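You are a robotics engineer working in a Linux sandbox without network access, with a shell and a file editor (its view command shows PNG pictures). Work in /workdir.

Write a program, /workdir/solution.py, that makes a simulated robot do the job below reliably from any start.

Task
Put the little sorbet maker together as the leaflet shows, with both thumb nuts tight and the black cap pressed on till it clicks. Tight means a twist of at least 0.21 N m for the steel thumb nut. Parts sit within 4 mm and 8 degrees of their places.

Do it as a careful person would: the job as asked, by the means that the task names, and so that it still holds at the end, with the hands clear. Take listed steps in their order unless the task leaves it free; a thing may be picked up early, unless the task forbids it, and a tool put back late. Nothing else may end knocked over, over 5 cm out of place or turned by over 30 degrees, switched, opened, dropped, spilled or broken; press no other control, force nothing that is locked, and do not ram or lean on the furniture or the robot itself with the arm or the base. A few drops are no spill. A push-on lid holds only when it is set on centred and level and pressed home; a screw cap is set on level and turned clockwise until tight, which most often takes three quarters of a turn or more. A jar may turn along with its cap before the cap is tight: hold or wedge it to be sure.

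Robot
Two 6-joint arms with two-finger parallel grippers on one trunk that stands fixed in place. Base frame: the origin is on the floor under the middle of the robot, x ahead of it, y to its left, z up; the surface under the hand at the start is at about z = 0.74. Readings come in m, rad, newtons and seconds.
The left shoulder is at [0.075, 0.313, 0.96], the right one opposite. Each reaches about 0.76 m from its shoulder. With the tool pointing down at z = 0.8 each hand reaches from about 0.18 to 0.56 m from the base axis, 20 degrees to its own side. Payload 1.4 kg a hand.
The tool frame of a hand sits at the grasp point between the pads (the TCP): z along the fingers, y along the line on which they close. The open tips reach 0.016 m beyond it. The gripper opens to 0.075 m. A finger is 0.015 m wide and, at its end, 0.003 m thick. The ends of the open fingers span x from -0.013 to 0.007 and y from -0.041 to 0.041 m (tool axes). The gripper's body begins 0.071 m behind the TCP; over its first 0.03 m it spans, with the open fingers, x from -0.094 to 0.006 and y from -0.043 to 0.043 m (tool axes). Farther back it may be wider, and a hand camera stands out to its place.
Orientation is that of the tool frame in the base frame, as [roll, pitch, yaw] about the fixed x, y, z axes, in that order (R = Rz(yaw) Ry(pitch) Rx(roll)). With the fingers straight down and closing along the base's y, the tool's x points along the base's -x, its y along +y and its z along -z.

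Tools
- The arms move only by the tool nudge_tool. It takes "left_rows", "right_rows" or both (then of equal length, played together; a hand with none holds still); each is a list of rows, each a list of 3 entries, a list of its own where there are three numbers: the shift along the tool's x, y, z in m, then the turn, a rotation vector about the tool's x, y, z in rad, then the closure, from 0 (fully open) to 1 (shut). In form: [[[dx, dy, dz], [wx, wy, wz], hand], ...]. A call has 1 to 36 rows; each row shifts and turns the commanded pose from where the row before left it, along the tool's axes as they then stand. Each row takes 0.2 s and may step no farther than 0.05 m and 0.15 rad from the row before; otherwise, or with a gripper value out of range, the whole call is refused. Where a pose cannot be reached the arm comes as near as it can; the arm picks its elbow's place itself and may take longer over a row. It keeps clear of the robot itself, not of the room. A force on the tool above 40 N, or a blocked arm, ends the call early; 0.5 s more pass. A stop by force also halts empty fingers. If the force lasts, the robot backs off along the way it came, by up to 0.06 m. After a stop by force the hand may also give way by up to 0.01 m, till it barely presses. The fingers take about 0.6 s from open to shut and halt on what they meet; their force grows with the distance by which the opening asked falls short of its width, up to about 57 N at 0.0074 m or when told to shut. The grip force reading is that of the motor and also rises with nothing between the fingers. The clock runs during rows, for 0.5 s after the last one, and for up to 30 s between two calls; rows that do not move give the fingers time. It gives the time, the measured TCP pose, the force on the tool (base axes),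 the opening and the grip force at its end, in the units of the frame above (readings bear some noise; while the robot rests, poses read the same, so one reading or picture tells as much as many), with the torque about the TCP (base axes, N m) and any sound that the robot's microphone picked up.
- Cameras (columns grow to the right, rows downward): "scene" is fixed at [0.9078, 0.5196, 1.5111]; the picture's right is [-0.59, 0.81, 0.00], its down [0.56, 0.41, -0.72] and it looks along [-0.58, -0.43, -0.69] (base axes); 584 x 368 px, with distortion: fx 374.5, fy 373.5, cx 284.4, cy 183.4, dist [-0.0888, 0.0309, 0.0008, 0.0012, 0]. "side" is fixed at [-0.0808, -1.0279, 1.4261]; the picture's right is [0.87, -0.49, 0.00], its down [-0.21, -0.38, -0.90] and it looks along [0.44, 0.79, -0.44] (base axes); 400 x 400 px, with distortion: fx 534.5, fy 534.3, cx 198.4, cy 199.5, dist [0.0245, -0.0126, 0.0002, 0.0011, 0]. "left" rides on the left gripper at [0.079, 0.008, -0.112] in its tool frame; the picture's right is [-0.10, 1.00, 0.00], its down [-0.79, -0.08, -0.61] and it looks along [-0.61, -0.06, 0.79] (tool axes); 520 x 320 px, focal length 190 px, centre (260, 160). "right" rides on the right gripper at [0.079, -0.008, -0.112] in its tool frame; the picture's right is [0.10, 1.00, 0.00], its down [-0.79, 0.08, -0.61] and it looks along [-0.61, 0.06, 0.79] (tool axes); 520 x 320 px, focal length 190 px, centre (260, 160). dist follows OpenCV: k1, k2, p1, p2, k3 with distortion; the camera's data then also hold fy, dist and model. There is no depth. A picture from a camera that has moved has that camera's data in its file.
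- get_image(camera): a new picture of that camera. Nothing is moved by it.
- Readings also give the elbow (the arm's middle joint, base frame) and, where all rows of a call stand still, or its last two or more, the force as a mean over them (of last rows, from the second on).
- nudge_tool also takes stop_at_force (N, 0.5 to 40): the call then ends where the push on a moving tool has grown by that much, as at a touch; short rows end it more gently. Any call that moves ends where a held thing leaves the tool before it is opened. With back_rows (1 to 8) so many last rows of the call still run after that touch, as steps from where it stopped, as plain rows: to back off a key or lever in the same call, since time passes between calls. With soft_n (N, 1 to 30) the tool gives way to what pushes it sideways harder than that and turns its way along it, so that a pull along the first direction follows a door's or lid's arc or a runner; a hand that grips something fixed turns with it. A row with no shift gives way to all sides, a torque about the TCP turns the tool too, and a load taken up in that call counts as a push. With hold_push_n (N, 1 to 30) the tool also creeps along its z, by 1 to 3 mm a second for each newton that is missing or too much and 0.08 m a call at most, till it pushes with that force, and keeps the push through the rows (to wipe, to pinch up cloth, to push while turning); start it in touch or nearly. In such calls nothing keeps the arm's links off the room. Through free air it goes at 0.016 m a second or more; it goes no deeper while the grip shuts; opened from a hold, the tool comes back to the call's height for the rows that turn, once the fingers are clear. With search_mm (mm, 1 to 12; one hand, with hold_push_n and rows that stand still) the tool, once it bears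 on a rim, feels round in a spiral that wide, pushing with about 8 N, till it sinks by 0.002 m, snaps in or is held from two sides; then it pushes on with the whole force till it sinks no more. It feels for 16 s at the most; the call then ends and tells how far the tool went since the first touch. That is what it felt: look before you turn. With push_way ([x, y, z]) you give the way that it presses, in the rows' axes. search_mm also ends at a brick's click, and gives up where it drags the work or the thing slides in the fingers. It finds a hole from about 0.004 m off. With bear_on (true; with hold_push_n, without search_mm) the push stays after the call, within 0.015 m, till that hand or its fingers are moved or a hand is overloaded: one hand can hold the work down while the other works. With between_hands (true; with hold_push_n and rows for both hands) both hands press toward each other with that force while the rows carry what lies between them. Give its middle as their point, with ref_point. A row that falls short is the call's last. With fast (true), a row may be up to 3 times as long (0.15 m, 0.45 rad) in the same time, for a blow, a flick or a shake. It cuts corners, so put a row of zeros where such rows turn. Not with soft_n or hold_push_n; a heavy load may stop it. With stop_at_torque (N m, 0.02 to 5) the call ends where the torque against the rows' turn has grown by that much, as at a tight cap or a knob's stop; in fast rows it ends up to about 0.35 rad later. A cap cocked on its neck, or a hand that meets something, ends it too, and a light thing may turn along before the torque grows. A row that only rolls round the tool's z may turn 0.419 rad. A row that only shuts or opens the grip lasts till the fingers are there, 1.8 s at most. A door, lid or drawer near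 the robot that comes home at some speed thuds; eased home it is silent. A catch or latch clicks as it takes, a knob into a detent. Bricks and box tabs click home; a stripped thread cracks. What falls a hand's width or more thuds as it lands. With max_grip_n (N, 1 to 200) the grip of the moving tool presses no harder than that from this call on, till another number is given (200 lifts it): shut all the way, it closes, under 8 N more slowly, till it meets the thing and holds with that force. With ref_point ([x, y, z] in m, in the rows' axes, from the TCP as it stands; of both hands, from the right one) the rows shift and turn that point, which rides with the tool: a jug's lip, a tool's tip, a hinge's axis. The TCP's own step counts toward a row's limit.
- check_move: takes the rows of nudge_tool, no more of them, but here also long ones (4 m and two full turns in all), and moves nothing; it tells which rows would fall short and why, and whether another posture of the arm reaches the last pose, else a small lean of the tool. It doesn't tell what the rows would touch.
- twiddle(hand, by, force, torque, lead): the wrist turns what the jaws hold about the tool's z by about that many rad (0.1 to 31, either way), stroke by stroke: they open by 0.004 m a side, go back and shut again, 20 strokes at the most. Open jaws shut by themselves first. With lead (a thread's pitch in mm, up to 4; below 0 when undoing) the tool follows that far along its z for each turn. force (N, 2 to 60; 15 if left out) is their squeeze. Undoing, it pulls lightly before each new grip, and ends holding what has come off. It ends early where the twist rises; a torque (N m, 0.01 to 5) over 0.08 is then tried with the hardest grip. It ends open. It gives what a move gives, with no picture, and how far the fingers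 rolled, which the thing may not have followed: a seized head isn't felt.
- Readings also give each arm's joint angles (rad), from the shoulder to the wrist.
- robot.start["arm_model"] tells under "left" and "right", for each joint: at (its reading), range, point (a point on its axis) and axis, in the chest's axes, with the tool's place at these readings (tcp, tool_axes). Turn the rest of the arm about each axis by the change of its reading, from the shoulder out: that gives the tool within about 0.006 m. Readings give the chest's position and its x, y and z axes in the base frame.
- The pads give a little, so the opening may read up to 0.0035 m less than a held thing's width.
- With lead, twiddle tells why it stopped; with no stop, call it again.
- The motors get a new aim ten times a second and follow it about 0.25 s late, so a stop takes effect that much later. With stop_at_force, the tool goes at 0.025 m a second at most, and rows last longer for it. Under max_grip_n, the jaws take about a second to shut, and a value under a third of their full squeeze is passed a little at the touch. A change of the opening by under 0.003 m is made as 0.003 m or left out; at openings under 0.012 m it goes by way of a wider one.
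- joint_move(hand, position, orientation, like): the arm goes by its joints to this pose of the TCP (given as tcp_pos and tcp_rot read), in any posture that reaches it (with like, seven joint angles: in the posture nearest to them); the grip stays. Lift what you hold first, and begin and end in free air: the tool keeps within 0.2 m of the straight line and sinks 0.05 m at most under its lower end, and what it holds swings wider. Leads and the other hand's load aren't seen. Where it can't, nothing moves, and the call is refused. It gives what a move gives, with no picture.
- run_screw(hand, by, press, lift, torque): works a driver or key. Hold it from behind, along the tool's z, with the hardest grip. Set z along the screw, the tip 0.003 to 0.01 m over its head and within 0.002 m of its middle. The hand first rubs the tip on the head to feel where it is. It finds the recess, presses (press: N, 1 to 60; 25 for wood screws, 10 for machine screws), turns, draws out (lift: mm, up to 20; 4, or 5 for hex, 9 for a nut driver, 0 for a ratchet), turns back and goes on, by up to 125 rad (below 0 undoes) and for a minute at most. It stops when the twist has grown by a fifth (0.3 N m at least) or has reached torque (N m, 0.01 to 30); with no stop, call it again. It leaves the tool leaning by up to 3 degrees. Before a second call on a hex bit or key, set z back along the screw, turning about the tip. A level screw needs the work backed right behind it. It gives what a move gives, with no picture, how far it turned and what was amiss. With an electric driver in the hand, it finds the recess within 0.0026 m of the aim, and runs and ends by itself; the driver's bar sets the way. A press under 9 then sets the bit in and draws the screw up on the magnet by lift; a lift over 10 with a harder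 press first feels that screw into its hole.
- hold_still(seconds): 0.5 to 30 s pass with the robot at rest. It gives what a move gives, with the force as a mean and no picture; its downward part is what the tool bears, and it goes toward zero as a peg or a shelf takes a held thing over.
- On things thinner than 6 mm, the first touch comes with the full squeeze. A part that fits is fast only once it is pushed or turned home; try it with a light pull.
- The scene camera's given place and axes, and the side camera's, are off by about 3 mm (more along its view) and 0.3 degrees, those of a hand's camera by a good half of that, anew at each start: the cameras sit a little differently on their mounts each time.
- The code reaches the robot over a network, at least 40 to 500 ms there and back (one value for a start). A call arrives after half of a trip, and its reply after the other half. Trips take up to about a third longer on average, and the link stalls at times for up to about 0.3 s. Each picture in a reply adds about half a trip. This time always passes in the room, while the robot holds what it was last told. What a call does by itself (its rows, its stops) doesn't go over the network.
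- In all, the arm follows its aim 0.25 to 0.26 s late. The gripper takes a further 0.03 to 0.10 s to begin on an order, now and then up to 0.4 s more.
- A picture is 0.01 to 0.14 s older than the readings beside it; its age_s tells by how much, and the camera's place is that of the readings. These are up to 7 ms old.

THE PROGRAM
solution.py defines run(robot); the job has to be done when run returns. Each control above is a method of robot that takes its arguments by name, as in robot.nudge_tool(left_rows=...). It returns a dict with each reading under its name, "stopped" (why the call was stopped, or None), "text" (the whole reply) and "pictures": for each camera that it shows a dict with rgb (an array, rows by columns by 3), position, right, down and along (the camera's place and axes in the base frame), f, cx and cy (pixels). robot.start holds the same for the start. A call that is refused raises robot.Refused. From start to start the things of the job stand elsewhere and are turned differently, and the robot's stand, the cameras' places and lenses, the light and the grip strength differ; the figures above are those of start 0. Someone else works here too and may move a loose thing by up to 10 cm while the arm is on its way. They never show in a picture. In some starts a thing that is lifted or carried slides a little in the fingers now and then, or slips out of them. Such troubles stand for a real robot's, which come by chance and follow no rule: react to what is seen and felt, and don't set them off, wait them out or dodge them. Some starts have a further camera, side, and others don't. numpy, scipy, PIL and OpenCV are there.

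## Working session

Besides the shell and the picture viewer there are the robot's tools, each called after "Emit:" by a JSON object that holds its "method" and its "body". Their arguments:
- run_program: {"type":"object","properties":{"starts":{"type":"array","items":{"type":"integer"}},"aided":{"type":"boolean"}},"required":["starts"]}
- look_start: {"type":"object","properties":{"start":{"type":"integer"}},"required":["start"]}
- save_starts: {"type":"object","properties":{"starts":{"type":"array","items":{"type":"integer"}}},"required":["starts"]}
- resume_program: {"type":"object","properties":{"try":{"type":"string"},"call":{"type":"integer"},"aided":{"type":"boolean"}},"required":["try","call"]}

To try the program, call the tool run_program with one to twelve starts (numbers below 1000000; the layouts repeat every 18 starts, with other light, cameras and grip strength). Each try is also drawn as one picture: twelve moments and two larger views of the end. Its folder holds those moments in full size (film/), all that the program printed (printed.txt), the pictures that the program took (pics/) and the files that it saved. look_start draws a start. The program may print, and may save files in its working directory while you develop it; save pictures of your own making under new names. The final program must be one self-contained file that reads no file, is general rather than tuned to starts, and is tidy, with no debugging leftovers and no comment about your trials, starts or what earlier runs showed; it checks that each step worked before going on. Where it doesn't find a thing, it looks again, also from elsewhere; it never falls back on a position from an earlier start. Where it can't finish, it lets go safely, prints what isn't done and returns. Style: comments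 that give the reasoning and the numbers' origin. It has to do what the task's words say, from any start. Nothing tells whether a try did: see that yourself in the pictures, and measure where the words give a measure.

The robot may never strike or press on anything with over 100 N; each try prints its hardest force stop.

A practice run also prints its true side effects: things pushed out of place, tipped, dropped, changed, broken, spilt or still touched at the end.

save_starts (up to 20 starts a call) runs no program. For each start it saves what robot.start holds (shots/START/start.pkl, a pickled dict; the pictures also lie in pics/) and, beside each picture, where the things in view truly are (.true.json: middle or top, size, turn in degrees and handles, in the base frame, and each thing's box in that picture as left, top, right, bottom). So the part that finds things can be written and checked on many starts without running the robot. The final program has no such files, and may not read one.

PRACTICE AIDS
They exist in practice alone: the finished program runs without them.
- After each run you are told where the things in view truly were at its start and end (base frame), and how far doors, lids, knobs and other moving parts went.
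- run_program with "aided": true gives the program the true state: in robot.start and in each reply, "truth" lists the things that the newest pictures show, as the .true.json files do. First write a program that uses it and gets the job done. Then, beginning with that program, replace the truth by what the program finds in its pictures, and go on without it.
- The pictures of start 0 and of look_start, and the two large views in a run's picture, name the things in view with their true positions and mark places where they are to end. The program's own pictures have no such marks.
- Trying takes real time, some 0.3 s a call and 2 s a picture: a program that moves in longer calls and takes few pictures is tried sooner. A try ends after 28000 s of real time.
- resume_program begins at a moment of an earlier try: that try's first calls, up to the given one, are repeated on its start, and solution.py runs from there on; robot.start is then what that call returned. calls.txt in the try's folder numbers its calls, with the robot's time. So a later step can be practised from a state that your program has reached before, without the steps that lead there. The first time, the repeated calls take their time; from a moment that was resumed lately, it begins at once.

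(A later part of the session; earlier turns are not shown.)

```bash
cd /workdir; for r in 126 127 128 138 139 141 143; do echo "== $r $(grep -c 'heard: snap' runs/036_start$r/log.txt) $(grep -E '  touch' runs/036_start$r/log.txt | cut -c1-60) $(grep -E '  press ' runs/036_start$r/log.txt | tail -1| cut -c1-110) $(grep 'crank off' runs/036_start$r/log.txt | sed 's/.*crank off//')"; done; W=200 ./L 036_start137 "checkpoint 5nut" 90
```

```text
== 126 1   touch [-0.6, -0.0, 0.0] 34.9   press 26 [-3.4, -2.5, -7.8, -21.2, 23.5, -0.6] [-3.4, -2.8, 21.3] [-0.     0.125  0.082  0.087 -0.02  -0.002  -5.6
 -2.0
== 127 1   touch [-0.9, 0.1, 0.2] 29.9   press 19 [-4.2, 0.5, -6.3, -1.7, 26.1, 6.4] [-2.4, -2.4, 14.8] [ 0.001  0.105  0.064  0.119  0.053 -0.002]  1.5
== 128 1   touch [-0.2, 0.8, 0.9] 31.3   press 20 [-3.9, 1.0, -5.6, 15.1, 19.8, -1.9] [2.1, -0.8, 19.3] [ 0.001  0.105  0.065  0.103  0.017 -0.002]  4.3
 -3.0
== 138 1   touch [-0.8, -0.0, 0.6] 29.5   press 22 [-4.2, 5.5, -8.5, 30.3, 25.2, 4.1] [0.3, 0.2, 20.5] [-0.002  0.127  0.079  0.146  0.09  -0.004]  1.4
== 139 1   touch [-0.6, 0.4, 0.9] 28.2   press 14 [-4.0, -1.1, -6.6, -6.3, 25.8, 5.6] [-3.3, -2.4, 10.6] [ 0.001  0.085  0.051  0.115  0.061 -0.   ]  -2.8
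== 141 1   touch [-0.8, -1.5, 1.1] 29.3   press 15 [-2.0, 3.5, -5.2, 17.3, 16.1, 4.3] [0.9, -0.9, 12.7] [-0.002  0.085  0.051  0.096  0.066 -0.001]  1.0
== 143 1   touch [0.2, 0.9, 0.0] 31.2   press 20 [-3.2, 1.8, -5.8, 16.1, 16.1, -2.9] [1.3, -1.0, 17.3] [ 0.001  0.107  0.064  0.102  0.019 -0.004]  0.8
== checkpoint 5nut call 441 t 1209.0 real 3099
crank left 6.3 width 22.0 pitch 33 42 sweep 0 t 1209.0
   arrive [-1.2 0.6 -0.9 1.5 -0.7 -0.4] [1.5 -1.7 7.5 -7.6 0.8 2.5] [0.2 -0.9 -1.3 -1.5 0.6 -0.4]
  at pick [0.8 0.5 1.6] [-2.3 -1.2 -1.8 -3.1 13.1 -1.8]
  closed [-1.9 -1.8 -0.9 7.6 -5.6 -4.1] 0.0208 51.2
  lifted [0.5 -1.4 0.4 -2.7 0.9 -1.5] 0.0208 [-1.4 0.1 -4.8]
  observer options 60 [ 0.22  0.32 -0.03  0.46  0.53 -0.01] [-68 -209.4 70] 0.7
   arrive [-0.3 -0.5 -3 -0.8 12.1 3.4] [0.9 11.7 -11.4 12.2 -5.8 -6.1] [0.6 -0.7 -1.4 -1.4 0.9 -0.6]
    trim [[-2.1 -1.2]] [1.7]
    trim [[-1.5 0.7]] [3.7]
    trim [[-0.7 0.3]] [4.2]
    trim [[0.6 -0.5]] [3.3]
    trim [[0.4 0.3]] [2.1]
    trim [[0.4 0.8]] [1.7]
    trim [[0.5 0.9]] [2.6]
    trim [[0.4 0.3]] [2.5]
    trim [[0.3 -0.3]] [1.5]
  dip dasher 196.0 [[0.7 0.4 -0.7]] [-2.2 1.2 -0.5]
  rubbed [-1.3 1.7 -3.5 5.5 11 2.6]
  sink dasher 196.0 -8.1
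  sink dasher 185.0 -1.9
  sink dasher 185.0 -2.3
  rubbed [1.7 6.4 -3.9 21.1 -0.2 7.6]
  sink dasher 185.0 -6.5
  seat [7.1 7 9.7 14.7 -37.2 14.3] [3.8 -0.9 4.6]
  seat [14.5 9.1 2.7 13.1 -51.9 30.7] [-7.8 7.9 -4.7]
   >> 1315.0 None ['heard: thud thud'] ['heard']
Trouble: the crank does not sit right t 1317.3
  locate crank 0.02 [-7.8 -89 -167.4 -1473.8 -638.1 -1195.5] 87 0.2081400102000653
  locate crank 0.13 [146 146.2 -151.7 -813.9 -1108.6 28] 80 0.16350008884010514
  locate crank 0.2 [122.9 274.7 -169.9 -1919.9 727.9 -2204.5] 87 0.35855972965035293
  locate crank 1.0 [116.5 273 -173.6 -1390.8 583.1 -2469.3] 64 0.500246255304744
  locate crank 0.02 [116.4 274.2 -172.1 -1312.1 620.9 -2471.2] 62 0.5529822922056968
crank left 7.0 width 22.0 pitch 24 84 sweep 0 t 1644.2
Trouble: the left arm cannot reach where it has to go t 1662.0
crank left 16.1 width 22.0 pitch 45 45 sweep 0 t 1664.6
   arrive [-0.2 1.1 -0 -3.1 -1 6.9] [1.8 -1.1 1.7 0.3 1.3 -6.2] [1.4 2.1 -1.9 -0 0 -0]
  at pick [0.7 -1.3 -0.9] [0.8 0.8 0.7 0.2 -0.7 -1.6]
  closed [0.6 -0.5 -0.2 -0.6 1.2 -1.1] 0.0213 51.1
  lifted [-1.5 2 -6.6 3.5 7.2 0.1] 0.0211 [-0.1 0.2 -3.1]
  set down [390.3 -66.3 752.4] 162 64
  locate crank 0.02 [-1.4 -10.9 -1.1 385 -84.7 54.9] 86 0.5264598181966522
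  locate crank 0.02 [-1.4 -10.6 -1 391.1 -83 54.8] 86 0.5595682209041786
crank left 9.4 width 22.0 pitch 5 84 sweep 0 t 1803.4
Trouble: the pail is not where it was t 1831.5
  locate pail 0.02 [1.2 1.6 0.5 -1.6 4.6 2.8] 0 0.5146528518705143
crank left 8.8 width 22.0 pitch 4 84 sweep 0 t 1868.8
Trouble: the pail is not where it was t 1886.9
  locate pail 0.02 [-0.6 0.2 0.1 3 7.1 -6.3] 0 0.4672035610852087
crank left 8.7 width 22.0 pitch 4 84 sweep 0 t 1920.4
Trouble: the pail is not where it was t 1928.7
  locate pail 0.02 [-0.4 -0.3 2.2 -0.5 1.6 8] 0 0.47988620036333135
crank left 9.2 width 22.0 pitch 5 84 sweep 0 t 1972.6
Trouble: the pail is not where it was t 1990.7
  locate pail 0.02 [-0.9 0.7 -2.9 -0.7 2.3 -0.9] 0 0.38183835877348604
  locate pail 0.02 [-1.3 0.5 -2.3 -0.7 3 -0.1] 0 0.42747465221328285
crank left 9.0 width 22.0 pitch 4 84 sweep 0 t 2060.2
Trouble: the pail is not where it was t 2079.8
  locate pail 0.02 [-1.7 -0.3 -1.1 1.7 7.3 13] 0 0.41595306874951005
  locate pail 0.02 [-1.1 -0.3 -0.6 -0.7 3.7 13.5] 0 0.4510009007704848
crank left 8.9 width 22.0 pitch 5 84 sweep 0 t 2153.9
Trouble: the pail is not where it was t 2175.3
  locate pail 0.02 [0.8 0.3 0.6 -0.4 3.3 -6.9] 0 0.4709956761835426
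crank left 9.1 width 22.0 pitch 5 84 sweep 0 t 2216.1
Trouble: the pail is not where it was t 2236.0
  locate pail 0.02 [-0.5 -0.7 -3.9 -3 -0.1 -3.1] 0 0.3565699716058585
  locate pail 0.02 [-0.1 -0.8 -2 -1.2 2.5 -6.8] 0 0.43107535850408446
crank left 9.3 width 22.0 pitch 5 84 sweep 0 t 2317.8
Trouble: the pail is not where it was t 2341.1
  locate pail 0.02 [1 0.2 1.6 -5.5 -1.3 -0.8] 0 0.3062456194662762
  locate pail 0.13 [0.2 0.4 1.2 -1.3 3.4 -4.9] 0 0.44442724466372946
  locate pail 0.02 [-0.3 0.3 1.4 -2.8 5.4 -7.3] 0 0.43545533835578254
crank left 8.9 width 22.0 pitch 5 84 sweep 0 t 2453.7
Trouble: the pail is not where it was t 2475.9
  locate pail 0.02 [0.2 -0.2 0.5 0.7 -0.7 1.5] 0 0.48471397766932023
crank left 9.1 width 22.0 pitch 5 84 sweep 0 t 2521.2
Trouble: the pail is not where it was t 2539.3
  locate pail 0.02 [-0.1 -0 -0.9 0.5 1.3 0.3] 0 0.4722933505813472
crank left 8.8 width 22.0 pitch 5 84 sweep 0 t 2582.2
Trouble: the pail is not where it was t 2601.5
Stopped as the pail is not where it was. Not done: the crank on the shaft; the cap pressed on.
== end t 2616.4 calls 847 real 4779 cpu 374 rss 389
```

View /workdir/runs/036_start137/film.png

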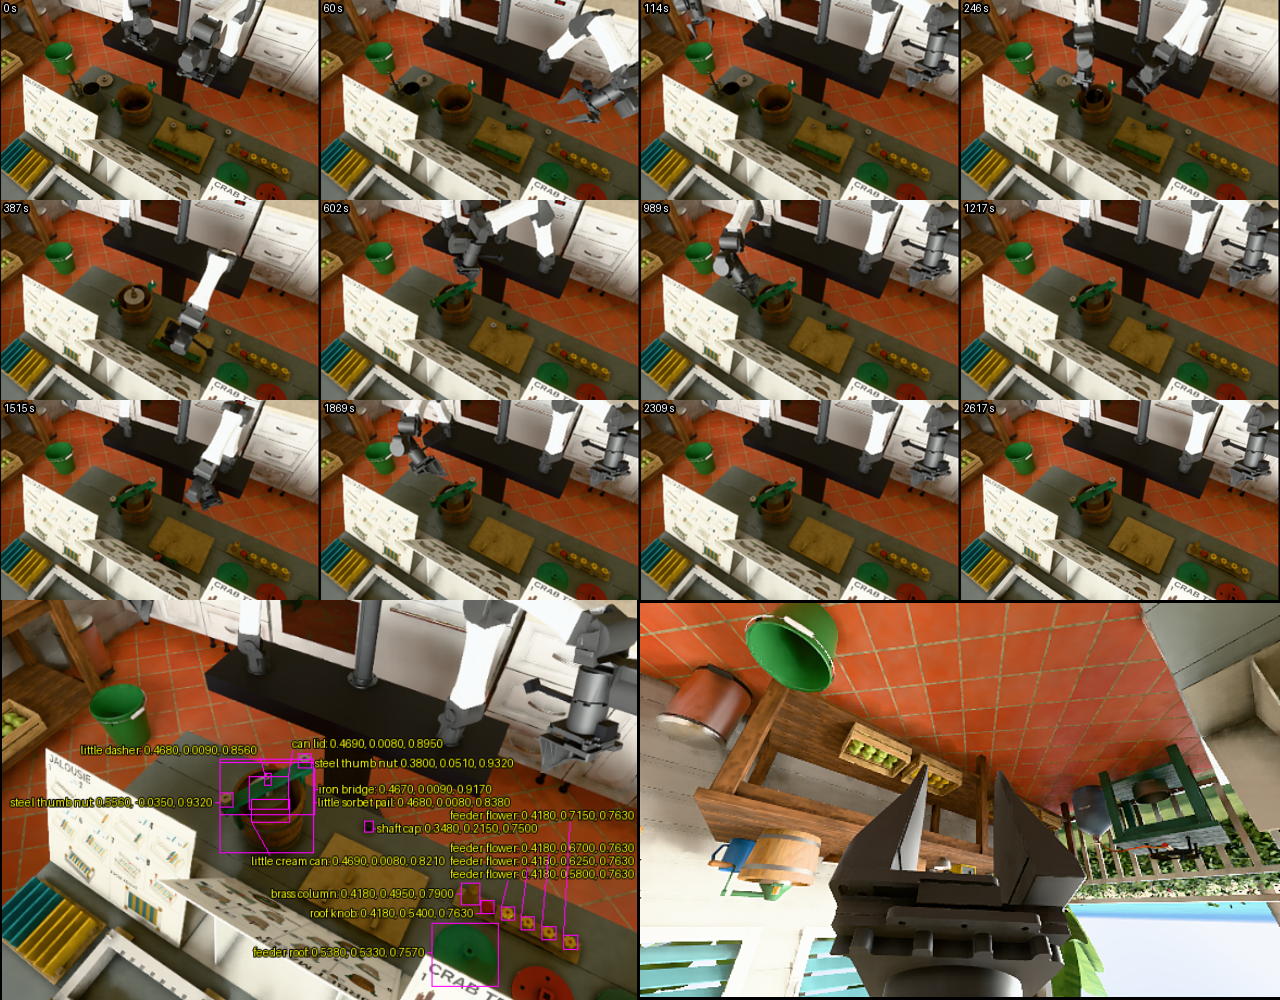

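```bash
cd /workdir && awk '/checkpoint 5nut/{f=1} f' runs/036_start137/log.txt | head -62 | cut -c1-210; cat L
```

```text
== checkpoint 5nut call 441 t 1209.0 real 3099
crank left 6.3 width 22.0 pitch 33 42 sweep 0 t 1209.0
  sighted crank [-0.7, -0.8, 0.1, -4.9, -0.5, -3.3] 0.5 121
[86]  sighted pail [-10.0, -10.0, 0.0, 0.0, 0.0, 0.0] 0.0 0
[87]  sighted crank [1.7, 0.8, 0.0, 3.0, 21.8, 16.4] 0.57 214
[88]  sighted crank [-0.3, -0.2, 0.1, -2.0, -3.0, -3.9] 0.54 335
[89]   arrive [-1.2, 0.6, -0.9, 1.5, -0.7, -0.4] [1.5, -1.7, 7.5, -7.6, 0.8, 2.5] [0.2, -0.9, -1.3, -1.5, 0.6, -0.4]
  at pick [0.8, 0.5, 1.6] [-2.3, -1.2, -1.8, -3.1, 13.1, -1.8]
  closed [-1.9, -1.8, -0.9, 7.6, -5.6, -4.1] 0.0208 51.2
  lifted [0.5, -1.4, 0.4, -2.7, 0.9, -1.5] 0.0208 [-1.4, 0.1, -4.8]
  sighted pail [1.6, -1.3, -0.3, 0.1, -0.2, -0.0] 0.59 136
[90]  observer options 60 [ 0.22  0.32 -0.03  0.46  0.53 -0.01] [-68.0, -209.4, 70.0] 0.7
  sighted pail [-0.6, 0.5, 0.4, 0.4, -0.2, -3.1] 0.74 101
[91]  reconsider [0.1, -0.3, -0.0, -9.1, 1.3, -3.4] 0.2 [-4.0, -1.2, -2.4, 21.4, -59.0, 19.8] 0.29 384
  measured crank [-0.3, 0.2, 0.0, -0.9, 1.2, 3.5] 0.3 384 [2.2, 4.2, 232.3, -67.4, -0.6, -1553.5] SWITCHED
  measured pail [-0.4, -0.2, 0.5, -1.2, 0.6, 3.6] 0.61 175 ([469.8, 6.2, 739.0], 1.4, [1.0, -2.3, -1.0, 3.7, -0.1, 1.4]) 
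  measured dasher [-0.3, 0.1, 0.5, -1.5, 0.7, 2.1] 0.6 83 [0.1, -1.1, 18.5, 0.3, 0.0, -2.2] 
  measured lid [-0.4, -0.2, 0.5, -1.2, 0.6, 3.6] 0.82 26 [-1.1, -2.0, 144.0, 0.0, -0.0, -2612.5] 
  measured bridge [-0.6, 0.1, 0.6, -1.6, 0.6, 1.5] 0.62 199 [0.4, -0.7, 172.1, 0.4, 0.2, -1.5] 
  measured nut [0.1, 0.5, 0.5, -1.2, 0.7, 6.9] 0.59 87 [-98.1, 0.0, 184.0, 0.1, 0.1, -3114.4] 
[92]  reconsider [-0.1, 0.0, -0.1, 1.0, 1.1, 0.6] 0.29 [-0.1, 0.0, -0.1, 1.0, 1.1, 0.6] 0.29 385
  measured crank [-0.2, 0.1, 0.1, -0.7, -0.0, -0.8] 0.3 385 [2.4, 4.2, 232.2, -67.3, 0.3, -1555.2] 
  measured pail [-0.1, -0.0, 0.1, 0.1, 0.1, 0.9] 0.61 175 ([469.7, 6.2, 739.1], 1.4, [1.0, -2.3, -1.0, 3.7, -0.1, 1.4]) 
  measured dasher [-0.0, 0.0, 0.1, 0.0, 0.2, 1.1] 0.6 83 [0.1, -1.1, 18.5, 0.4, 0.0, -1.9] 
  measured lid [-0.0, -0.0, 0.1, 0.1, 0.1, 0.9] 0.82 26 [-1.1, -2.0, 144.0, 0.0, -0.0, -2612.5] 
  measured bridge [-0.1, -0.0, 0.1, 0.1, 0.1, 0.5] 0.62 199 [0.4, -0.7, 172.1, 0.4, 0.2, -1.9] 
  measured nut [-0.0, 0.0, 0.1, 0.1, 0.1, 0.9] 0.6 87 [-98.1, 0.0, 184.0, 0.1, 0.1, -3114.3] 
[93]  reconsider [-0.1, 0.0, -0.1, 1.0, 0.3, -0.1] 0.3 [-0.1, 0.0, -0.1, 1.0, 0.3, -0.1] 0.3 386
  measured crank [-0.1, 0.1, 0.0, 0.6, 0.5, -0.6] 0.29 385 [2.7, 4.2, 232.3, -67.1, -0.4, -1555.8] 
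  measured pail [0.1, -0.0, -0.0, -0.0, 0.1, 0.0] 0.61 174 ([469.8, 6.2, 739.1], 1.4, [1.0, -2.3, -1.0, 3.7, -0.1, 1.4]) 
  measured dasher [0.1, -0.0, -0.0, -0.0, 0.1, 0.3] 0.6 83 [0.1, -1.1, 18.5, 0.4, -0.0, -1.6] 
  measured lid [0.1, -0.0, -0.0, -0.0, 0.1, 0.0] 0.82 26 [-1.1, -2.0, 144.0, 0.1, -0.0, -2612.5] 
  measured bridge [0.1, -0.0, -0.0, -0.0, 0.1, -0.2] 0.62 199 [0.4, -0.7, 172.1, 0.4, 0.2, -2.1] 
  measured nut [0.1, -0.0, -0.0, 0.0, 0.1, 0.1] 0.6 87 [-98.1, 0.0, 184.0, 0.1, 0.1, -3114.3] 
[94]   arrive [-0.3, -0.5, -3.0, -0.8, 12.1, 3.4] [0.9, 11.7, -11.4, 12.2, -5.8, -6.1] [0.6, -0.7, -1.4, -1.4, 0.9, -0.6]
  sighted pail [-0.3, 0.1, 0.5, -0.4, -0.1, 0.2] 0.7 87
[95]  reconsider [-1.1, -0.7, 0.3, -0.8, 3.9, 8.6] 0.25 [-2.5, -0.5, -0.0, -3.5, 21.0, 2.0] 0.29 393
  measured crank [-1.0, -0.8, 0.3, -1.9, 1.2, 8.3] 0.25 373 [0.8, 0.8, 216.2, 15.0, -2.1, -1565.8] 
  measured pail [0.1, -0.1, 0.0, -0.6, 0.5, 4.5] 0.59 183 ([469.7, 6.4, 739.5], 0.8, [0.4, -1.7, 0.1, 3.1, -0.8, 1.2]) 
  measured dasher [0.2, 0.2, 0.0, -0.9, 0.7, 2.5] 0.53 85 [0.1, -1.0, 18.5, 0.3, 0.0, -2.7] 
  measured lid [0.1, -0.4, -0.0, -0.6, 0.6, 4.5] 0.75 36 [-1.2, -1.9, 144.0, 0.0, 0.0, -2612.5] 
  measured bridge [-0.1, 0.1, -0.0, -0.8, 0.7, 11.4] 0.67 187 [0.4, -0.8, 172.0, 0.2, -0.0, 7.4] 
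  measured nut [0.5, 0.4, 0.1, -0.6, 0.6, 8.7] 0.68 129 [-98.1, 0.2, 184.1, 0.1, 0.0, -3113.5] 
[96]  reconsider [-0.6, 0.0, 0.1, -3.4, 9.7, 1.8] 0.26 [-0.4, 0.2, -1.3, 9.1, -6.5, 2.7] 0.25 375
  measured crank [-0.3, 0.0, -0.0, -2.5, 4.4, 1.5] 0.25 374 [1.2, 0.9, 216.2, 20.6, -0.8, -1565.3] 
  measured pail [0.1, -0.0, -0.0, 0.3, 0.1, 1.1] 0.59 181 ([469.8, 6.4, 739.5], 0.7, [0.4, -1.7, 0.1, 3.1, -0.8, 1.2]) 
  measured dasher [0.1, -0.0, -0.0, 0.3, 0.1, -0.0] 0.53 82 [0.1, -1.0, 18.5, 0.3, -0.0, -3.8] 
  measured lid [0.1, -0.0, -0.0, 0.3, 0.1, 1.1] 0.75 36 [-1.2, -1.9, 144.0, 0.0, 0.0, -2612.5] 
  measured bridge [0.1, -0.1, -0.0, 0.3, 0.1, 0.3] 0.68 188 [0.4, -0.8, 172.0, 0.2, -0.0, 6.6] 
  measured nut [0.1, -0.0, -0.1, 0.3, 0.1, 1.7] 0.68 129 [-98.1, 0.2, 184.1, 0.1, 0.0, -3112.9] 
[97]  reconsider [-0.5, 0.0, 0.2, -3.0, 7.9, -0.6] 0.26 [-0.9, 0.1, -0.8, -4.5, 16.8, -2.6] 0.28 394
  measured crank [-0.2, 0.0, -0.0, -1.3, 1.4, -1.3] 0.25 376 [1.4, 0.9, 216.2, 22.6, 0.1, -1566.9] 
  measured pail [0.0, -0.0, -0.0, 0.1, -0.0, 0.2] 0.59 181 ([469.8, 6.4, 739.5], 0.7, [0.4, -1.7, 0.1, 3.1, -0.8, 1.2]) 
  measured dasher [0.0, -0.0, -0.0, 0.0, -0.0, 0.2] 0.53 82 [0.1, -1.0, 18.5, 0.3, -0.0, -3.8] 
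  measured lid [0.0, -0.0, -0.0, 0.1, -0.0, 0.2] 0.75 36 [-1.2, -1.9, 144.0, 0.0, 0.0, -2612.5] 
  measured bridge [0.0, -0.0, -0.0, 0.1, -0.0, 0.0] 0.68 186 [0.4, -0.8, 172.0, 0.2, -0.0, 6.4] 
  measured nut [0.0, -0.0, -0.0, 0.1, -0.0, 0.1] 0.68 129 [-98.1, 0.2, 184.1, 0.1, -0.0, -3113.0] 
[98]    trim [[-2.1, -1.2]] [1.7]
    trim [[-1.5, 0.7]] [3.7]
    trim [[-0.7, 0.3]] [4.2]
    trim [[0.6, -0.5]] [3.3]
    trim [[0.4, 0.3]] [2.1]
#!/bin/bash
# L run from-pattern [count] : compact log
awk -v pat="$2" '$0~pat{p=1} p' runs/$1/log.txt | sed -e 's/; the commanded pose is now the measured one//' -e 's/^\[[0-9]*\]//' -e 's/\.0\([],]\)/\1/g' -e 's/, / /g' -e "s/\['stopped.*//" | grep -v -e "^ *sighted" -e "^ *measured" -e reconsider -e " T " | cut -c1-${W:-150} | head -${3:-100}
```

```bash
cd /workdir && cat src/j_scene.py; cat tmp/r2.py
```

```text
# ----------------------------------------------------------------------------
# The scene: moving about in it, looking at it and keeping track of its things.
# ----------------------------------------------------------------------------
# Postures of the left arm (the right one mirrors them). The survey's were picked so that their pictures cover
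# the table and together pin down the arm's errors; the hand stays above everything that can stand there.
MIRROR = {"left": np.ones(6), "right": np.array([-1, 1, 1, 1, -1, -1])}
PARK = np.array([0.95, -0.15, 0.1, 1.2, 0.0, 0.0])
SURVEY = np.array([[-0.05, 0.08, 0.03, 1.38, -0.26, 0.05], [-0.44, 0.17, 0.22, 1.28, 0.86, 0.44],
                   [-0.60, 0.31, 0.04, 1.35, 0.68, 1.42], [-0.55, 0.59, -0.57, 0.98, -0.44, 1.59],
                   [-0.27, -0.47, 0.69, 0.72, 0.39, 1.47], [-0.24, -0.79, 0.28, 1.32, -0.11, 1.43],
                   [-0.18, -0.59, 0.72, 0.73, -0.01, -0.35], [-0.86, 0.73, -0.97, 1.37, 0.21, 0.02],
                   [-0.81, 0.50, -0.44, 1.25, 0.03, -0.63], [-0.76, 0.32, -0.21, 1.28, -0.11, -1.09],
                   [-0.30, -0.14, 0.82, -0.17, -0.79, -1.19], [0.82, 0.38, -0.07, 1.38, -0.67, -1.46]])
# Before anything is found: as high as the tallest part, and as the leaflets beyond x = 0.52 m.
UNSEEN = Body(Shape("unseen").slab((180, 900), (-800, 800), (700, 945)).slab((520, 900), (-800, 800), (700, 1010)),
              np.eye(4))


# The part of the table on which things may lie (x, y).
AREA = np.array([0.19, -0.6]), np.array([0.66, 0.6])
# A part that seems to lean by less than this (degrees) stands upright; small parts' fits are the least sure.
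LEAST_LEAN = {PAIL: 5, CAN: 5, DASHER: 5, LID: 5, BRIDGE: 2, NUT: 8, CAP: 10}


def arm_as_body(arm):
    """What an arm hides from the other hand's camera."""
    frames, cube = arm.frames, grid([1, 1, 1], 1)
    shape = Shape("arm").slab((-82, -6), (-36, 36), (-210, -105)).slab((-6, 108), (-24, 24), (-146, -96))
    for corners in gripper_corners(arm.opening):
        shape.block((corners[:, None] + 1.5 * MM * cube).reshape(-1, 3))
    joints = np.vstack([frames[2:5, :3, 3], apply(frames[4], WRIST_MOTOR[1])])
    for link in itertools.pairwise(apply(inv(frames[6]), joints)):
        shape.block((np.array(link)[:, None] + 0.033 * cube).reshape(-1, 3))
    return Body(shape, frames[6])


def set_upright(body):
    if tilt(body.pose) < LEAST_LEAN.get(body.shape, 0) * DEG:
        middle = shift(body.shape.middle)
        body.pose = upright((body.pose @ middle)[:3, 3], heading(body.pose)) @ inv(middle)


def slab(centre, reach, top):
    """A square of the table's space in which something may stand."""
    return Body(Shape("slab").slab(*[(-reach / MM, reach / MM)] * 2, (0, top / MM)), shift(*centre[:2], 0))


def top_of(bodies):
    return max(apply(body.pose, body.shape.hull)[:, 2].max() for body in bodies)


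def align(view, body, others, reach=0.012):
    """The shift across the line of sight that puts body's edges on those in the picture."""
    sight = unit(apply(body.pose, body.shape.middle) - view.camera[:3, 3])
    right = unit(np.cross(view.camera[:3, 1], sight))
    pose, _ = search([view], body.shape, [body.pose], grid([reach] * 2, 0.7 * MM) @ [right, np.cross(sight, right)], others)
    return pose[:3, 3] - body.position


def register(view, bodies, others=()):
    """Correct a camera's pose by bodies whose places are known; far from the survey's postures it is some mm off."""
    shown = [visible_edges(view, body, [*bodies, *others])[3].sum() for body in bodies]
    if max(shown) > 60:
        view.set_camera(shift(-align(view, bodies[np.argmax(shown)], [*bodies, *others])) @ view.camera)
    fixed = [Body(body.shape, body.pose, [1e-5] * 6) for body in bodies]
    view.spread = LOOSE_VIEW
    view.set_camera(*fit([view], fixed, others, (4, 3, 2, 1.5, 1), trust=0.1))


class Scene:
    def __init__(self, robot):
        self.robot = robot
        self.arms = [Arm(robot, side) for side in SHOULDER]
        self.rng = np.random.default_rng(0)
        self.things = []
        self.assembled = []         # the pail and what is in it or on it
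        self.hazards = [UNSEEN]     # where something may stand that has not been found
        self.last_view = {}

    def other(self, arm):
        return self.arms[arm is self.arms[0]]

    def part(self, shape):
        return next(body for body in self.things if body.shape is shape)

    def but(self, *bodies):
        """All other things, with the held ones where the hands now have them."""
        for arm in self.arms:
            if arm.held:
                arm.held.pose = arm.pose @ arm.grip
        return [body for body in self.things if body not in bodies]

    def room(self, arm, opening=None, without=(), postures=None):
        """The space for arm with the fingers at opening, while the other arm stays or takes these postures."""
        other = self.other(arm)
        centres, radii = arm_balls(joint_frames(other.side, np.array(postures or [other.q])), hand_balls(other.opening))
        big = radii > 0.01
        return Room(arm, self.but(arm.held, *without) + self.hazards, arm.opening if opening is None else opening,
                    apply(arm.grip, arm.held.shape.skin()) if arm.held and arm.held not in without else None,
                    (centres[:, big].reshape(-1, 3), np.tile(radii[big], len(centres))))

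    def full_room(self, arm, opening, without):
        """The space that arm will have once the other one is parked."""
        return self.room(arm, opening, without, [PARK * MIRROR[self.other(arm).side]])

    def ceiling(self):
        """The height of the tallest thing that stands loose."""
        return top_of(self.but(self.part(BENCH), *(arm.held for arm in self.arms)))

    def overhead(self, arm, q):
        """Postures over q in which the hand and its load are above all loose things, the least changed first."""
        room, frames = self.room(arm), arm.true_frames(q, 0.0)
        across = frames[1, :3, 1]
        changes = sorted(itertools.product(range(-5, 6), range(3)), key=lambda change: np.hypot(*change))
        hands = np.array([moved(frames[6], np.r_[0.06 * back * np.cross(EZ, across), 10 * DEG * lean * across])
                          for lean, back in changes])
        lowest = (apply(hands, room.hand[:, :3])[..., 2] - room.hand[:, 3]).min(1)
        hands[:, 2, 3] += np.maximum(self.ceiling() + 0.02 - lowest, 0)
        postures = arm.solve(hands)
        postures = postures[joint_room(postures) > 0.05]
        return postures[room.gap(postures) > 0.012]

    def go(self, arm, *stops):
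        """Go through postures by clear ways; between the inner ones, above all loose things."""
        corners = [arm.goal]
        for k, q in enumerate(stops):
            room = self.room(arm)
            if 0 < k < len(stops) - 1:
                room.bodies.append(slab([0.98, 0], 0.8, self.ceiling()))
            if np.abs(q - corners[-1]).max() > 0.002:
                corners += room.route(corners[-1], q, self.rng)
        stopped = arm.glide(corners[1:])
        if stopped or np.abs(arm.goal - arm.q).max() > 0.08:
            arm.relax()
            raise Trouble(f"the {arm.side} arm did not get where it was sent ({stopped})")
        arm.learn()

    def travel(self, arm, q):
        """Go up, across and down to q, as someone may have moved a thing into any lower way."""
        self.go(arm, *([*self.overhead(arm, end), end][0] for end in (arm.goal, q)), q)

    def park(self, arm):
        """Take an arm out of the way; with a part in it, the hand stays over the table."""
        q = PARK * MIRROR[arm.side]
        if arm.held:
            q[0] *= 0.1
            q = [*self.overhead(arm, q), q][0]
        if np.abs(arm.goal - q).max() > 0.01:
            self.travel(arm, q)
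            arm.resync()

    def look(self, arm):
        view = self.last_view[arm] = View(arm, self.robot.get_image(camera=arm.side)["pictures"][arm.side])
        view.blockers = [arm_as_body(self.other(arm))]
        arm.q = view.q
        return view

    def imagine(self, arm, q):
        """The view that the arm's camera would have in a posture; it has no picture."""
        view = copy.copy(self.last_view[arm])
        view.q, view.colour, view.spread = q, None, VIEW_SPREAD
        view.place(np.zeros(6))
        return view

    def lookouts(self, arm, centre, room, count, farthest=0.36):
        """Views that the arm's camera could have of centre, from postures drawn at random."""
        # The wrist is bent no farther than in the survey, where the calibration holds.
        q = self.rng.uniform([-1.5, -1.0, -1.0, -0.4, -1.0, -1.7], [1.5, 1.3, 1.2, 1.42, 1.0, 1.7], (30000, 6))
        x, y, z = apply(inv(forward(arm.side, q) @ arm.mount()), centre[None])[:, 0].T
        # The gripper covers the picture's lower middle.
        q = q[(z > 0.13) & (z < farthest) & (np.abs(x) < 0.6 * z) & (y < -0.1 * z) & (y > -0.6 * z)][:500]
        views, blockers = [self.imagine(arm, posture) for posture in q[room.gap(q) > 0.02][:count]], [arm_as_body(self.other(arm))]
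        for view in views:
            view.blockers = blockers
        return views

    def shift_with(self, body, pose):
        """Give body a new pose; the pail takes all that is in it along."""
        body.pose = pose
        for each in self.assembled:
            if each.base is body:
                each.pose = pose @ each.expected

    def sighted(self, views, body):
        """Fit a thing anew to close views, if they show enough of it."""
        others = self.but(body)
        pose, _ = search(views, body.shape, [body.pose], grid([0.01, 0.01, 0], 0.5 * MM), others)
        lean = 0.004 if tilt(body.pose) < 0.02 else 0.04
        new = Body(body.shape, pose, [0.003, 0.003, 0.001, lean, lean, 0.08])
        fit(views, [new], others, trust=0.2)
        print('  sighted', body.shape.name, fmt(difference(new.pose, body.pose)), round(new.score, 2), round(new.seen))  #dbg
        record(views, [new], others)  #dbg
        if new.seen > 12 + 150 * body.shape.size:
            # Few of a large thing's edges fit by chance; of a small one's, up to 40 per cent do.
            if new.score < (0.33 if body.shape in TALL else 0.42):
                body.lost = True
                raise Trouble(f"the {body.shape.name} is not where it was")
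            set_upright(new)
            self.shift_with(body, new.pose)

    def approach(self, arm, q, body):
        """Look down from over q, to see that body and the tall things near it are still where they were."""
        options, shown = [*self.overhead(arm, q), q][:20], []
        for posture in options:
            view = self.imagine(arm, posture)
            view.blockers = [Body(arm.held.shape, view.tool @ arm.grip)] if arm.held else []
            shown.append(visible_edges(view, body, self.but(body, arm.held))[3].sum())
        self.travel(arm, options[np.argmax(shown >= 0.6 * np.max(shown))])
        view = self.look(arm)
        self.sighted([view], body)
        for thing in self.but(body, arm.held, *self.assembled[1:]):
            if thing.shape in TALL and norm(thing.position - body.position) < 0.3:
                self.sighted([view], thing)
        return view

    def look_over(self, low, high, count, views, known):
        """Take count more pictures of a part of the table, each of what the others have shown least."""
        middle = np.r_[(low + high) / 2, TABLE + 0.012]
        cells = middle + grid(np.r_[(high - low) / 2, 0], max(0.02, (high - low).max() / 30))

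        def shown(view):
            away = view.camera[:3, 3] - cells
            return in_sight(view, cells, known) * np.sqrt(np.abs(unit(away)[:, 2])) * np.minimum(0.18 / norm(away), 1) ** 2

        for arm in self.arms:
            self.park(arm)
        taken, sight = [], 0.08 + sum(shown(view) for view in views) + np.zeros(len(cells))
        options = [view for arm in self.arms if not arm.held for centre in cells[self.rng.choice(len(cells), 4)]
                   for view in self.lookouts(arm, centre, self.room(arm), 20)]
        gains = [shown(view) for view in options]
        for _ in range(min(count, len(options))):
            # Pictures from nearly the same place add little.
            fresh = [min([1] + [norm(view.camera[:3, 3] - old.camera[:3, 3]) / 0.12 for old in taken]) for view in options]
            k = np.argmax(np.log1p(gains / sight).sum(1) * fresh)
            sight += gains[k]
            taken.append(options[k])
        for arm in self.arms:
            for view in sorted((view for view in taken if view.arm is arm), key=lambda view: view.q[5]):
                self.park(self.other(arm))
                self.travel(arm, view.q)
                views.append(self.look(arm))
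                register(views[-1], known)

    def locate(self, body):
        """Find a thing anew: where it was, then round there, then all over the table."""
        group, shape = self.assembled if body.shape is PAIL else [body], body.shape
        others, centre, views = self.but(*group, *(arm.held for arm in self.arms)), body.position[:2], []
        known = [other for other in others if not other.lost]
        # What is in the pail hides some of its edges.
        sure = SURE[shape] * (0.85 if len(group) > 1 else 1)

        def seek(middle, reach, count, guess):
            low, high = np.clip([middle - reach, middle + reach], *AREA)
            self.look_over(low, high, count, views, known)
            best = refine(views, shape, guess, others, 0.012, 0.15)
            best.score *= min(1, 0.3 + tinted(views, best))
            if best.score < sure + DOUBT:
                elsewhere = find(Plan(views, *np.clip([low - 0.1, high + 0.1], *AREA)), shape, others)
                best = max(best, elsewhere, key=lambda each: each.score)
            print('  locate', shape.name, reach, fmt(difference(best.pose, body.pose)), round(tilt(best.pose) / DEG), best.score)  #dbg
            record(views, [best], others)  #dbg
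            return best

        # Till it is found, the arms keep above all places that it may have been moved to.
        self.hazards = [slab(centre, 0.1 + norm((shape.high - shape.low)[:2]) / 2, min(top_of(group), TABLE + 0.02 + shape.size))]
        try:
            # The more of the table has been seen, the less sure a find needs to be.
            for reach, count, share in ((0.02, 3, 1), (0.13, 4, 0.95), (0.2, 5, 0.9), (1.0, 12, 0.9), (1.0, 12, 0.8)):
                found = seek(centre, reach, count, body.pose)
                if 0.75 * sure < found.score < sure + DOUBT:
                    found = seek(apply(found.pose, shape.middle)[:2], 0.02, 3, found.pose)
                if found.score > share * sure:
                    if shape in (CAN, CAP) and tilt(found.pose) > 45 * DEG:
                        self.look_over(*(apply(found.pose, shape.middle)[:2] + [[-0.02], [0.02]]), 4, views, known)
                        found.pose = either_way(views, found, others)
                    set_upright(found)
                    twins = found.pose @ symmetries(shape)
                    self.shift_with(body, min(twins, key=lambda T: norm(difference(T, body.pose)[3:])))
                    body.lost = False
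                    return
        finally:
            self.hazards = []
        raise DeadEnd(f"the {shape.name} is nowhere to be seen")

    def survey(self):
        """Calibrate the arms and find the bench and all the parts."""
        for arm in self.arms:
            if arm.pose[2, 3] < 0.99:
                arm.follow(arm.straight(shift(0, 0, 1.0 - arm.pose[2, 3]) @ arm.target))
            self.go(arm, PARK * MIRROR[arm.side])
            arm.resync()
        views = []
        for arm in self.arms:
            for q in SURVEY:
                self.go(arm, q * MIRROR[arm.side])
                views.append(self.look(arm))
            self.go(arm, PARK * MIRROR[arm.side])
        tracks = calibrate(self.arms, views)
        plan, found = Plan(views, *AREA), []
        for shape in (BENCH, PAIL, CAN, LID, DASHER):
            found.append(find(plan, shape, found))
        level(self.arms, views, tracks, [body for body in found if body.score > 0.8 * SURE[body.shape]])
        self.things, self.hazards, self.assembled = found, [], [found[1]]
        plan = Plan(views, *AREA)
        for shape in (BRIDGE, CRANK, CAP, NUT, NUT):
            self.things.append(find(plan, shape, self.things))
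        for body in self.things:
            set_upright(body)
            print(body.shape.name, body.position.round(4), round(heading(body.pose) / DEG), round(tilt(body.pose) / DEG), round(body.score, 2))  #dbg
            body.lost = body.score < SURE[body.shape] and body.shape is not BENCH
        # What cannot be found now may show once the tall parts are out of the way.
        for body in self.things:
            with contextlib.suppress(Trouble, DeadEnd):
                if body.lost:
                    self.locate(body)
import sys; sys.path.insert(0,'/workdir')
from devlib import *
# r2.py run:shot[:radius mm] ... -> tmp/a.png (plain | overlay) centred on the first body
ims=[]
for a in sys.argv[1:]:
    p=a.split(':'); run,k=p[0],int(p[1]); run=run if '_' in run else glob.glob(f'runs/*_start{run}')[-1][5:] if 0 else run
    views,bodies,others,cams=shots_of(run,[k])[k]
    for i,v in enumerate(views):
        if cams: v.camera=cams[i]
        b=bodies[0]; r=(float(p[2])*MM if len(p)>2 else max(norm(b.shape.high-b.shape.low)*.7,.03)); u,d=v.project(apply(b.pose,b.shape.middle)); kk=min(r/d*v.f,160)
        S=300; M=np.array([[-2*kk/S,0,u[0]+kk],[0,-2*kk/S,u[1]+kk]]); im=cv2.warpAffine(v.rgb[...,::-1],M,(S,S),flags=cv2.INTER_CUBIC|cv2.WARP_INVERSE_MAP); o=im.copy()
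        for bb,c in zip(bodies,[(255,0,255)]+[(255,255,0),(0,255,255),(0,0,255)]*5):
            for q in visible_edges(v,bb,[x for x in (*bodies,*others) if x is not bb])[1]:
                cv2.circle(o,tuple(np.round((u+kk-q)*S/(2*kk)*4).astype(int)),4,c,-1,cv2.LINE_AA,2)
        cv2.putText(im,'%s %d %.2f'%(run[-2:],k,b.score),(3,14),0,.45,(0,255,255)); ims+=[im,o]
montage(ims,6)
```

```bash
cd /workdir && awk '/checkpoint 5nut/{f=1} f' runs/036_start137/log.txt | sed -n 63,135p | grep -v "measured \(lid\|bridge\|nut\|dasher\)" | cut -c1-190; python3 tmp/r2.py 036_start137:89 036_start137:92 036_start137:98 036_start137:100 036_start137:102
```

```text
    trim [[0.4, 0.8]] [1.7]
    trim [[0.5, 0.9]] [2.6]
    trim [[0.4, 0.3]] [2.5]
    trim [[0.3, -0.3]] [1.5]
  dip dasher 196.0 [[0.7, 0.4, -0.7]] [-2.2, 1.2, -0.5]
  rubbed [-1.3, 1.7, -3.5, 5.5, 11.0, 2.6]
  sink dasher 196.0 -8.1
  sink dasher 185.0 -1.9
  sink dasher 185.0 -2.3
  rubbed [1.7, 6.4, -3.9, 21.1, -0.2, 7.6]
  sink dasher 185.0 -6.5
  seat [7.1, 7.0, 9.7, 14.7, -37.2, 14.3] [3.8, -0.9, 4.6]
  sighted pail [-2.0, -1.2, -0.1, 0.1, -0.0, -3.1] 0.62 98
[99]  reconsider [0.6, -0.6, -0.0, -0.7, -0.9, 4.8] 0.2 [10.4, 3.6, -9.0, 22.6, -90.4, -3.2] 0.28 342
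  measured crank [-0.1, -0.0, 0.2, -4.3, 2.5, -1.5] 0.27 322 [-11.5, -18.5, 185.6, -142.1, 11.0, -1558.0] SWITCHED
  measured pail [0.8, -0.1, -0.7, -2.0, 0.9, 2.0] 0.58 156 ([468.6, 5.1, 738.7], 2.2, [-0.5, -2.1, -0.4, 3.3, 0.2, 2.9]) 
[100]  reconsider [-0.1, -0.0, 0.2, -1.5, 1.1, -2.1] 0.28 [13.2, 4.5, -6.1, 29.9, -75.2, -1.1] 0.27 310
  measured crank [0.0, -0.0, 0.0, -0.3, 0.4, 0.2] 0.28 322 [-11.5, -18.5, 185.7, -141.3, 11.1, -1558.2] 
  measured pail [0.1, -0.0, -0.1, -0.0, -0.2, 0.4] 0.58 156 ([468.7, 5.1, 738.6], 2.1, [-0.5, -2.1, -0.4, 3.3, 0.2, 2.9]) 
[101]  reconsider [-0.1, -0.0, 0.1, -1.3, 1.1, -2.1] 0.27 [13.2, 4.5, -6.1, 30.5, -75.5, -0.7] 0.27 310
  measured crank [0.0, 0.0, -0.0, 0.8, 0.2, 0.3] 0.28 322 [-11.5, -18.5, 185.6, -141.4, 10.2, -1558.0] 
  measured pail [-0.0, -0.0, 0.0, -0.0, -0.0, 0.1] 0.58 156 ([468.7, 5.1, 738.7], 2.1, [-0.5, -2.1, -0.4, 3.3, 0.2, 2.9]) 
[102]  seat [14.5, 9.1, 2.7, 13.1, -51.9, 30.7] [-7.8, 7.9, -4.7]
   >> 1315.0 None ['heard: thud, thud'] ['heard']
  sighted pail [-1.0, -0.5, 0.3, 0.5, -0.3, -8.8] 0.75 34
[103]  reconsider [-0.6, 0.2, 0.3, 5.9, 2.9, 5.8] 0.19 [-14.1, -5.8, -2.5, -14.8, 59.9, 20.6] 0.24 244
  measured crank [-0.6, 0.4, 0.1, 18.4, 2.7, 12.0] 0.19 277 [-7.9, -15.7, 187.2, -62.5, -13.2, -1524.5] 
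  measured pail [-0.2, -0.8, -0.4, 2.1, 0.2, -3.6] 0.53 98 ([468.5, 4.3, 738.3], 0.8, [-0.1, -2.0, -0.5, 2.3, -0.1, 2.2]) 
[104]Trouble: the crank does not sit right t 1317.3
  locate crank 0.02 [-7.8, -89.0, -167.4, -1473.8, -638.1, -1195.5] 87 0.2081400102000653
[105]  locate crank 0.13 [146.0, 146.2, -151.7, -813.9, -1108.6, 28.0] 80 0.16350008884010514
[106]  locate crank 0.2 [122.9, 274.7, -169.9, -1919.9, 727.9, -2204.5] 87 0.35855972965035293
[107]  locate crank 1.0 [116.5, 273.0, -173.6, -1390.8, 583.1, -2469.3] 64 0.500246255304744
[108]  locate crank 0.02 [116.4, 274.2, -172.1, -1312.1, 620.9, -2471.2] 62 0.5529822922056968
[109]crank left 7.0 width 22.0 pitch 24 84 sweep 0 t 1644.2
  sighted crank [0.9, -0.8, -0.7, 14.6, 42.0, 8.8] 0.53 237
[110]Trouble: the left arm cannot reach where it has to go t 1662.0
crank left 16.1 width 22.0 pitch 45 45 sweep 0 t 1664.6
  sighted crank [-2.1, 0.5, 0.1, -8.3, 12.5, 0.3] 0.6 85
[111]  sighted crank [2.0, -0.3, -1.1, -20.1, -52.5, -18.7] 0.57 209
[112]  sighted crank [0.2, 0.1, -0.3, -2.3, -7.5, -4.5] 0.58 308
[113]   arrive [-0.2, 1.1, -0.0, -3.1, -1.0, 6.9] [1.8, -1.1, 1.7, 0.3, 1.3, -6.2] [1.4, 2.1, -1.9, -0.0, 0.0, -0.0]
  at pick [0.7, -1.3, -0.9] [0.8, 0.8, 0.7, 0.2, -0.7, -1.6]
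  closed [0.6, -0.5, -0.2, -0.6, 1.2, -1.1] 0.0213 51.1
  lifted [-1.5, 2.0, -6.6, 3.5, 7.2, 0.1] 0.0211 [-0.1, 0.2, -3.1]
  set down [390.3, -66.3, 752.4] 162 64
  locate crank 0.02 [-1.4, -10.9, -1.1, 385.0, -84.7, 54.9] 86 0.5264598181966522
[114]  locate crank 0.02 [-1.4, -10.6, -1.0, 391.1, -83.0, 54.8] 86 0.5595682209041786
[115]crank left 9.4 width 22.0 pitch 5 84 sweep 0 t 1803.4
  sighted crank [1.7, -0.2, 0.1, -18.2, 10.5, -0.1] 0.49 207
[116]  sighted pail [-9.6, -10.0, -0.0, 0.4, -0.3, -0.1] 0.05 105
[117]Trouble: the pail is not where it was t 1831.5
  locate pail 0.02 [1.2, 1.6, 0.5, -1.6, 4.6, 2.8] 0 0.5146528518705143
[118]crank left 8.8 width 22.0 pitch 4 84 sweep 0 t 1868.8
  sighted crank [-0.1, 0.5, 0.2, 14.5, 1.2, 5.0] 0.51 209
[119]  sighted pail [-9.9, -9.8, 0.0, -0.2, 0.2, -0.0] 0.05 85
[120]Trouble: the pail is not where it was t 1886.9
  locate pail 0.02 [-0.6, 0.2, 0.1, 3.0, 7.1, -6.3] 0 0.4672035610852087
```

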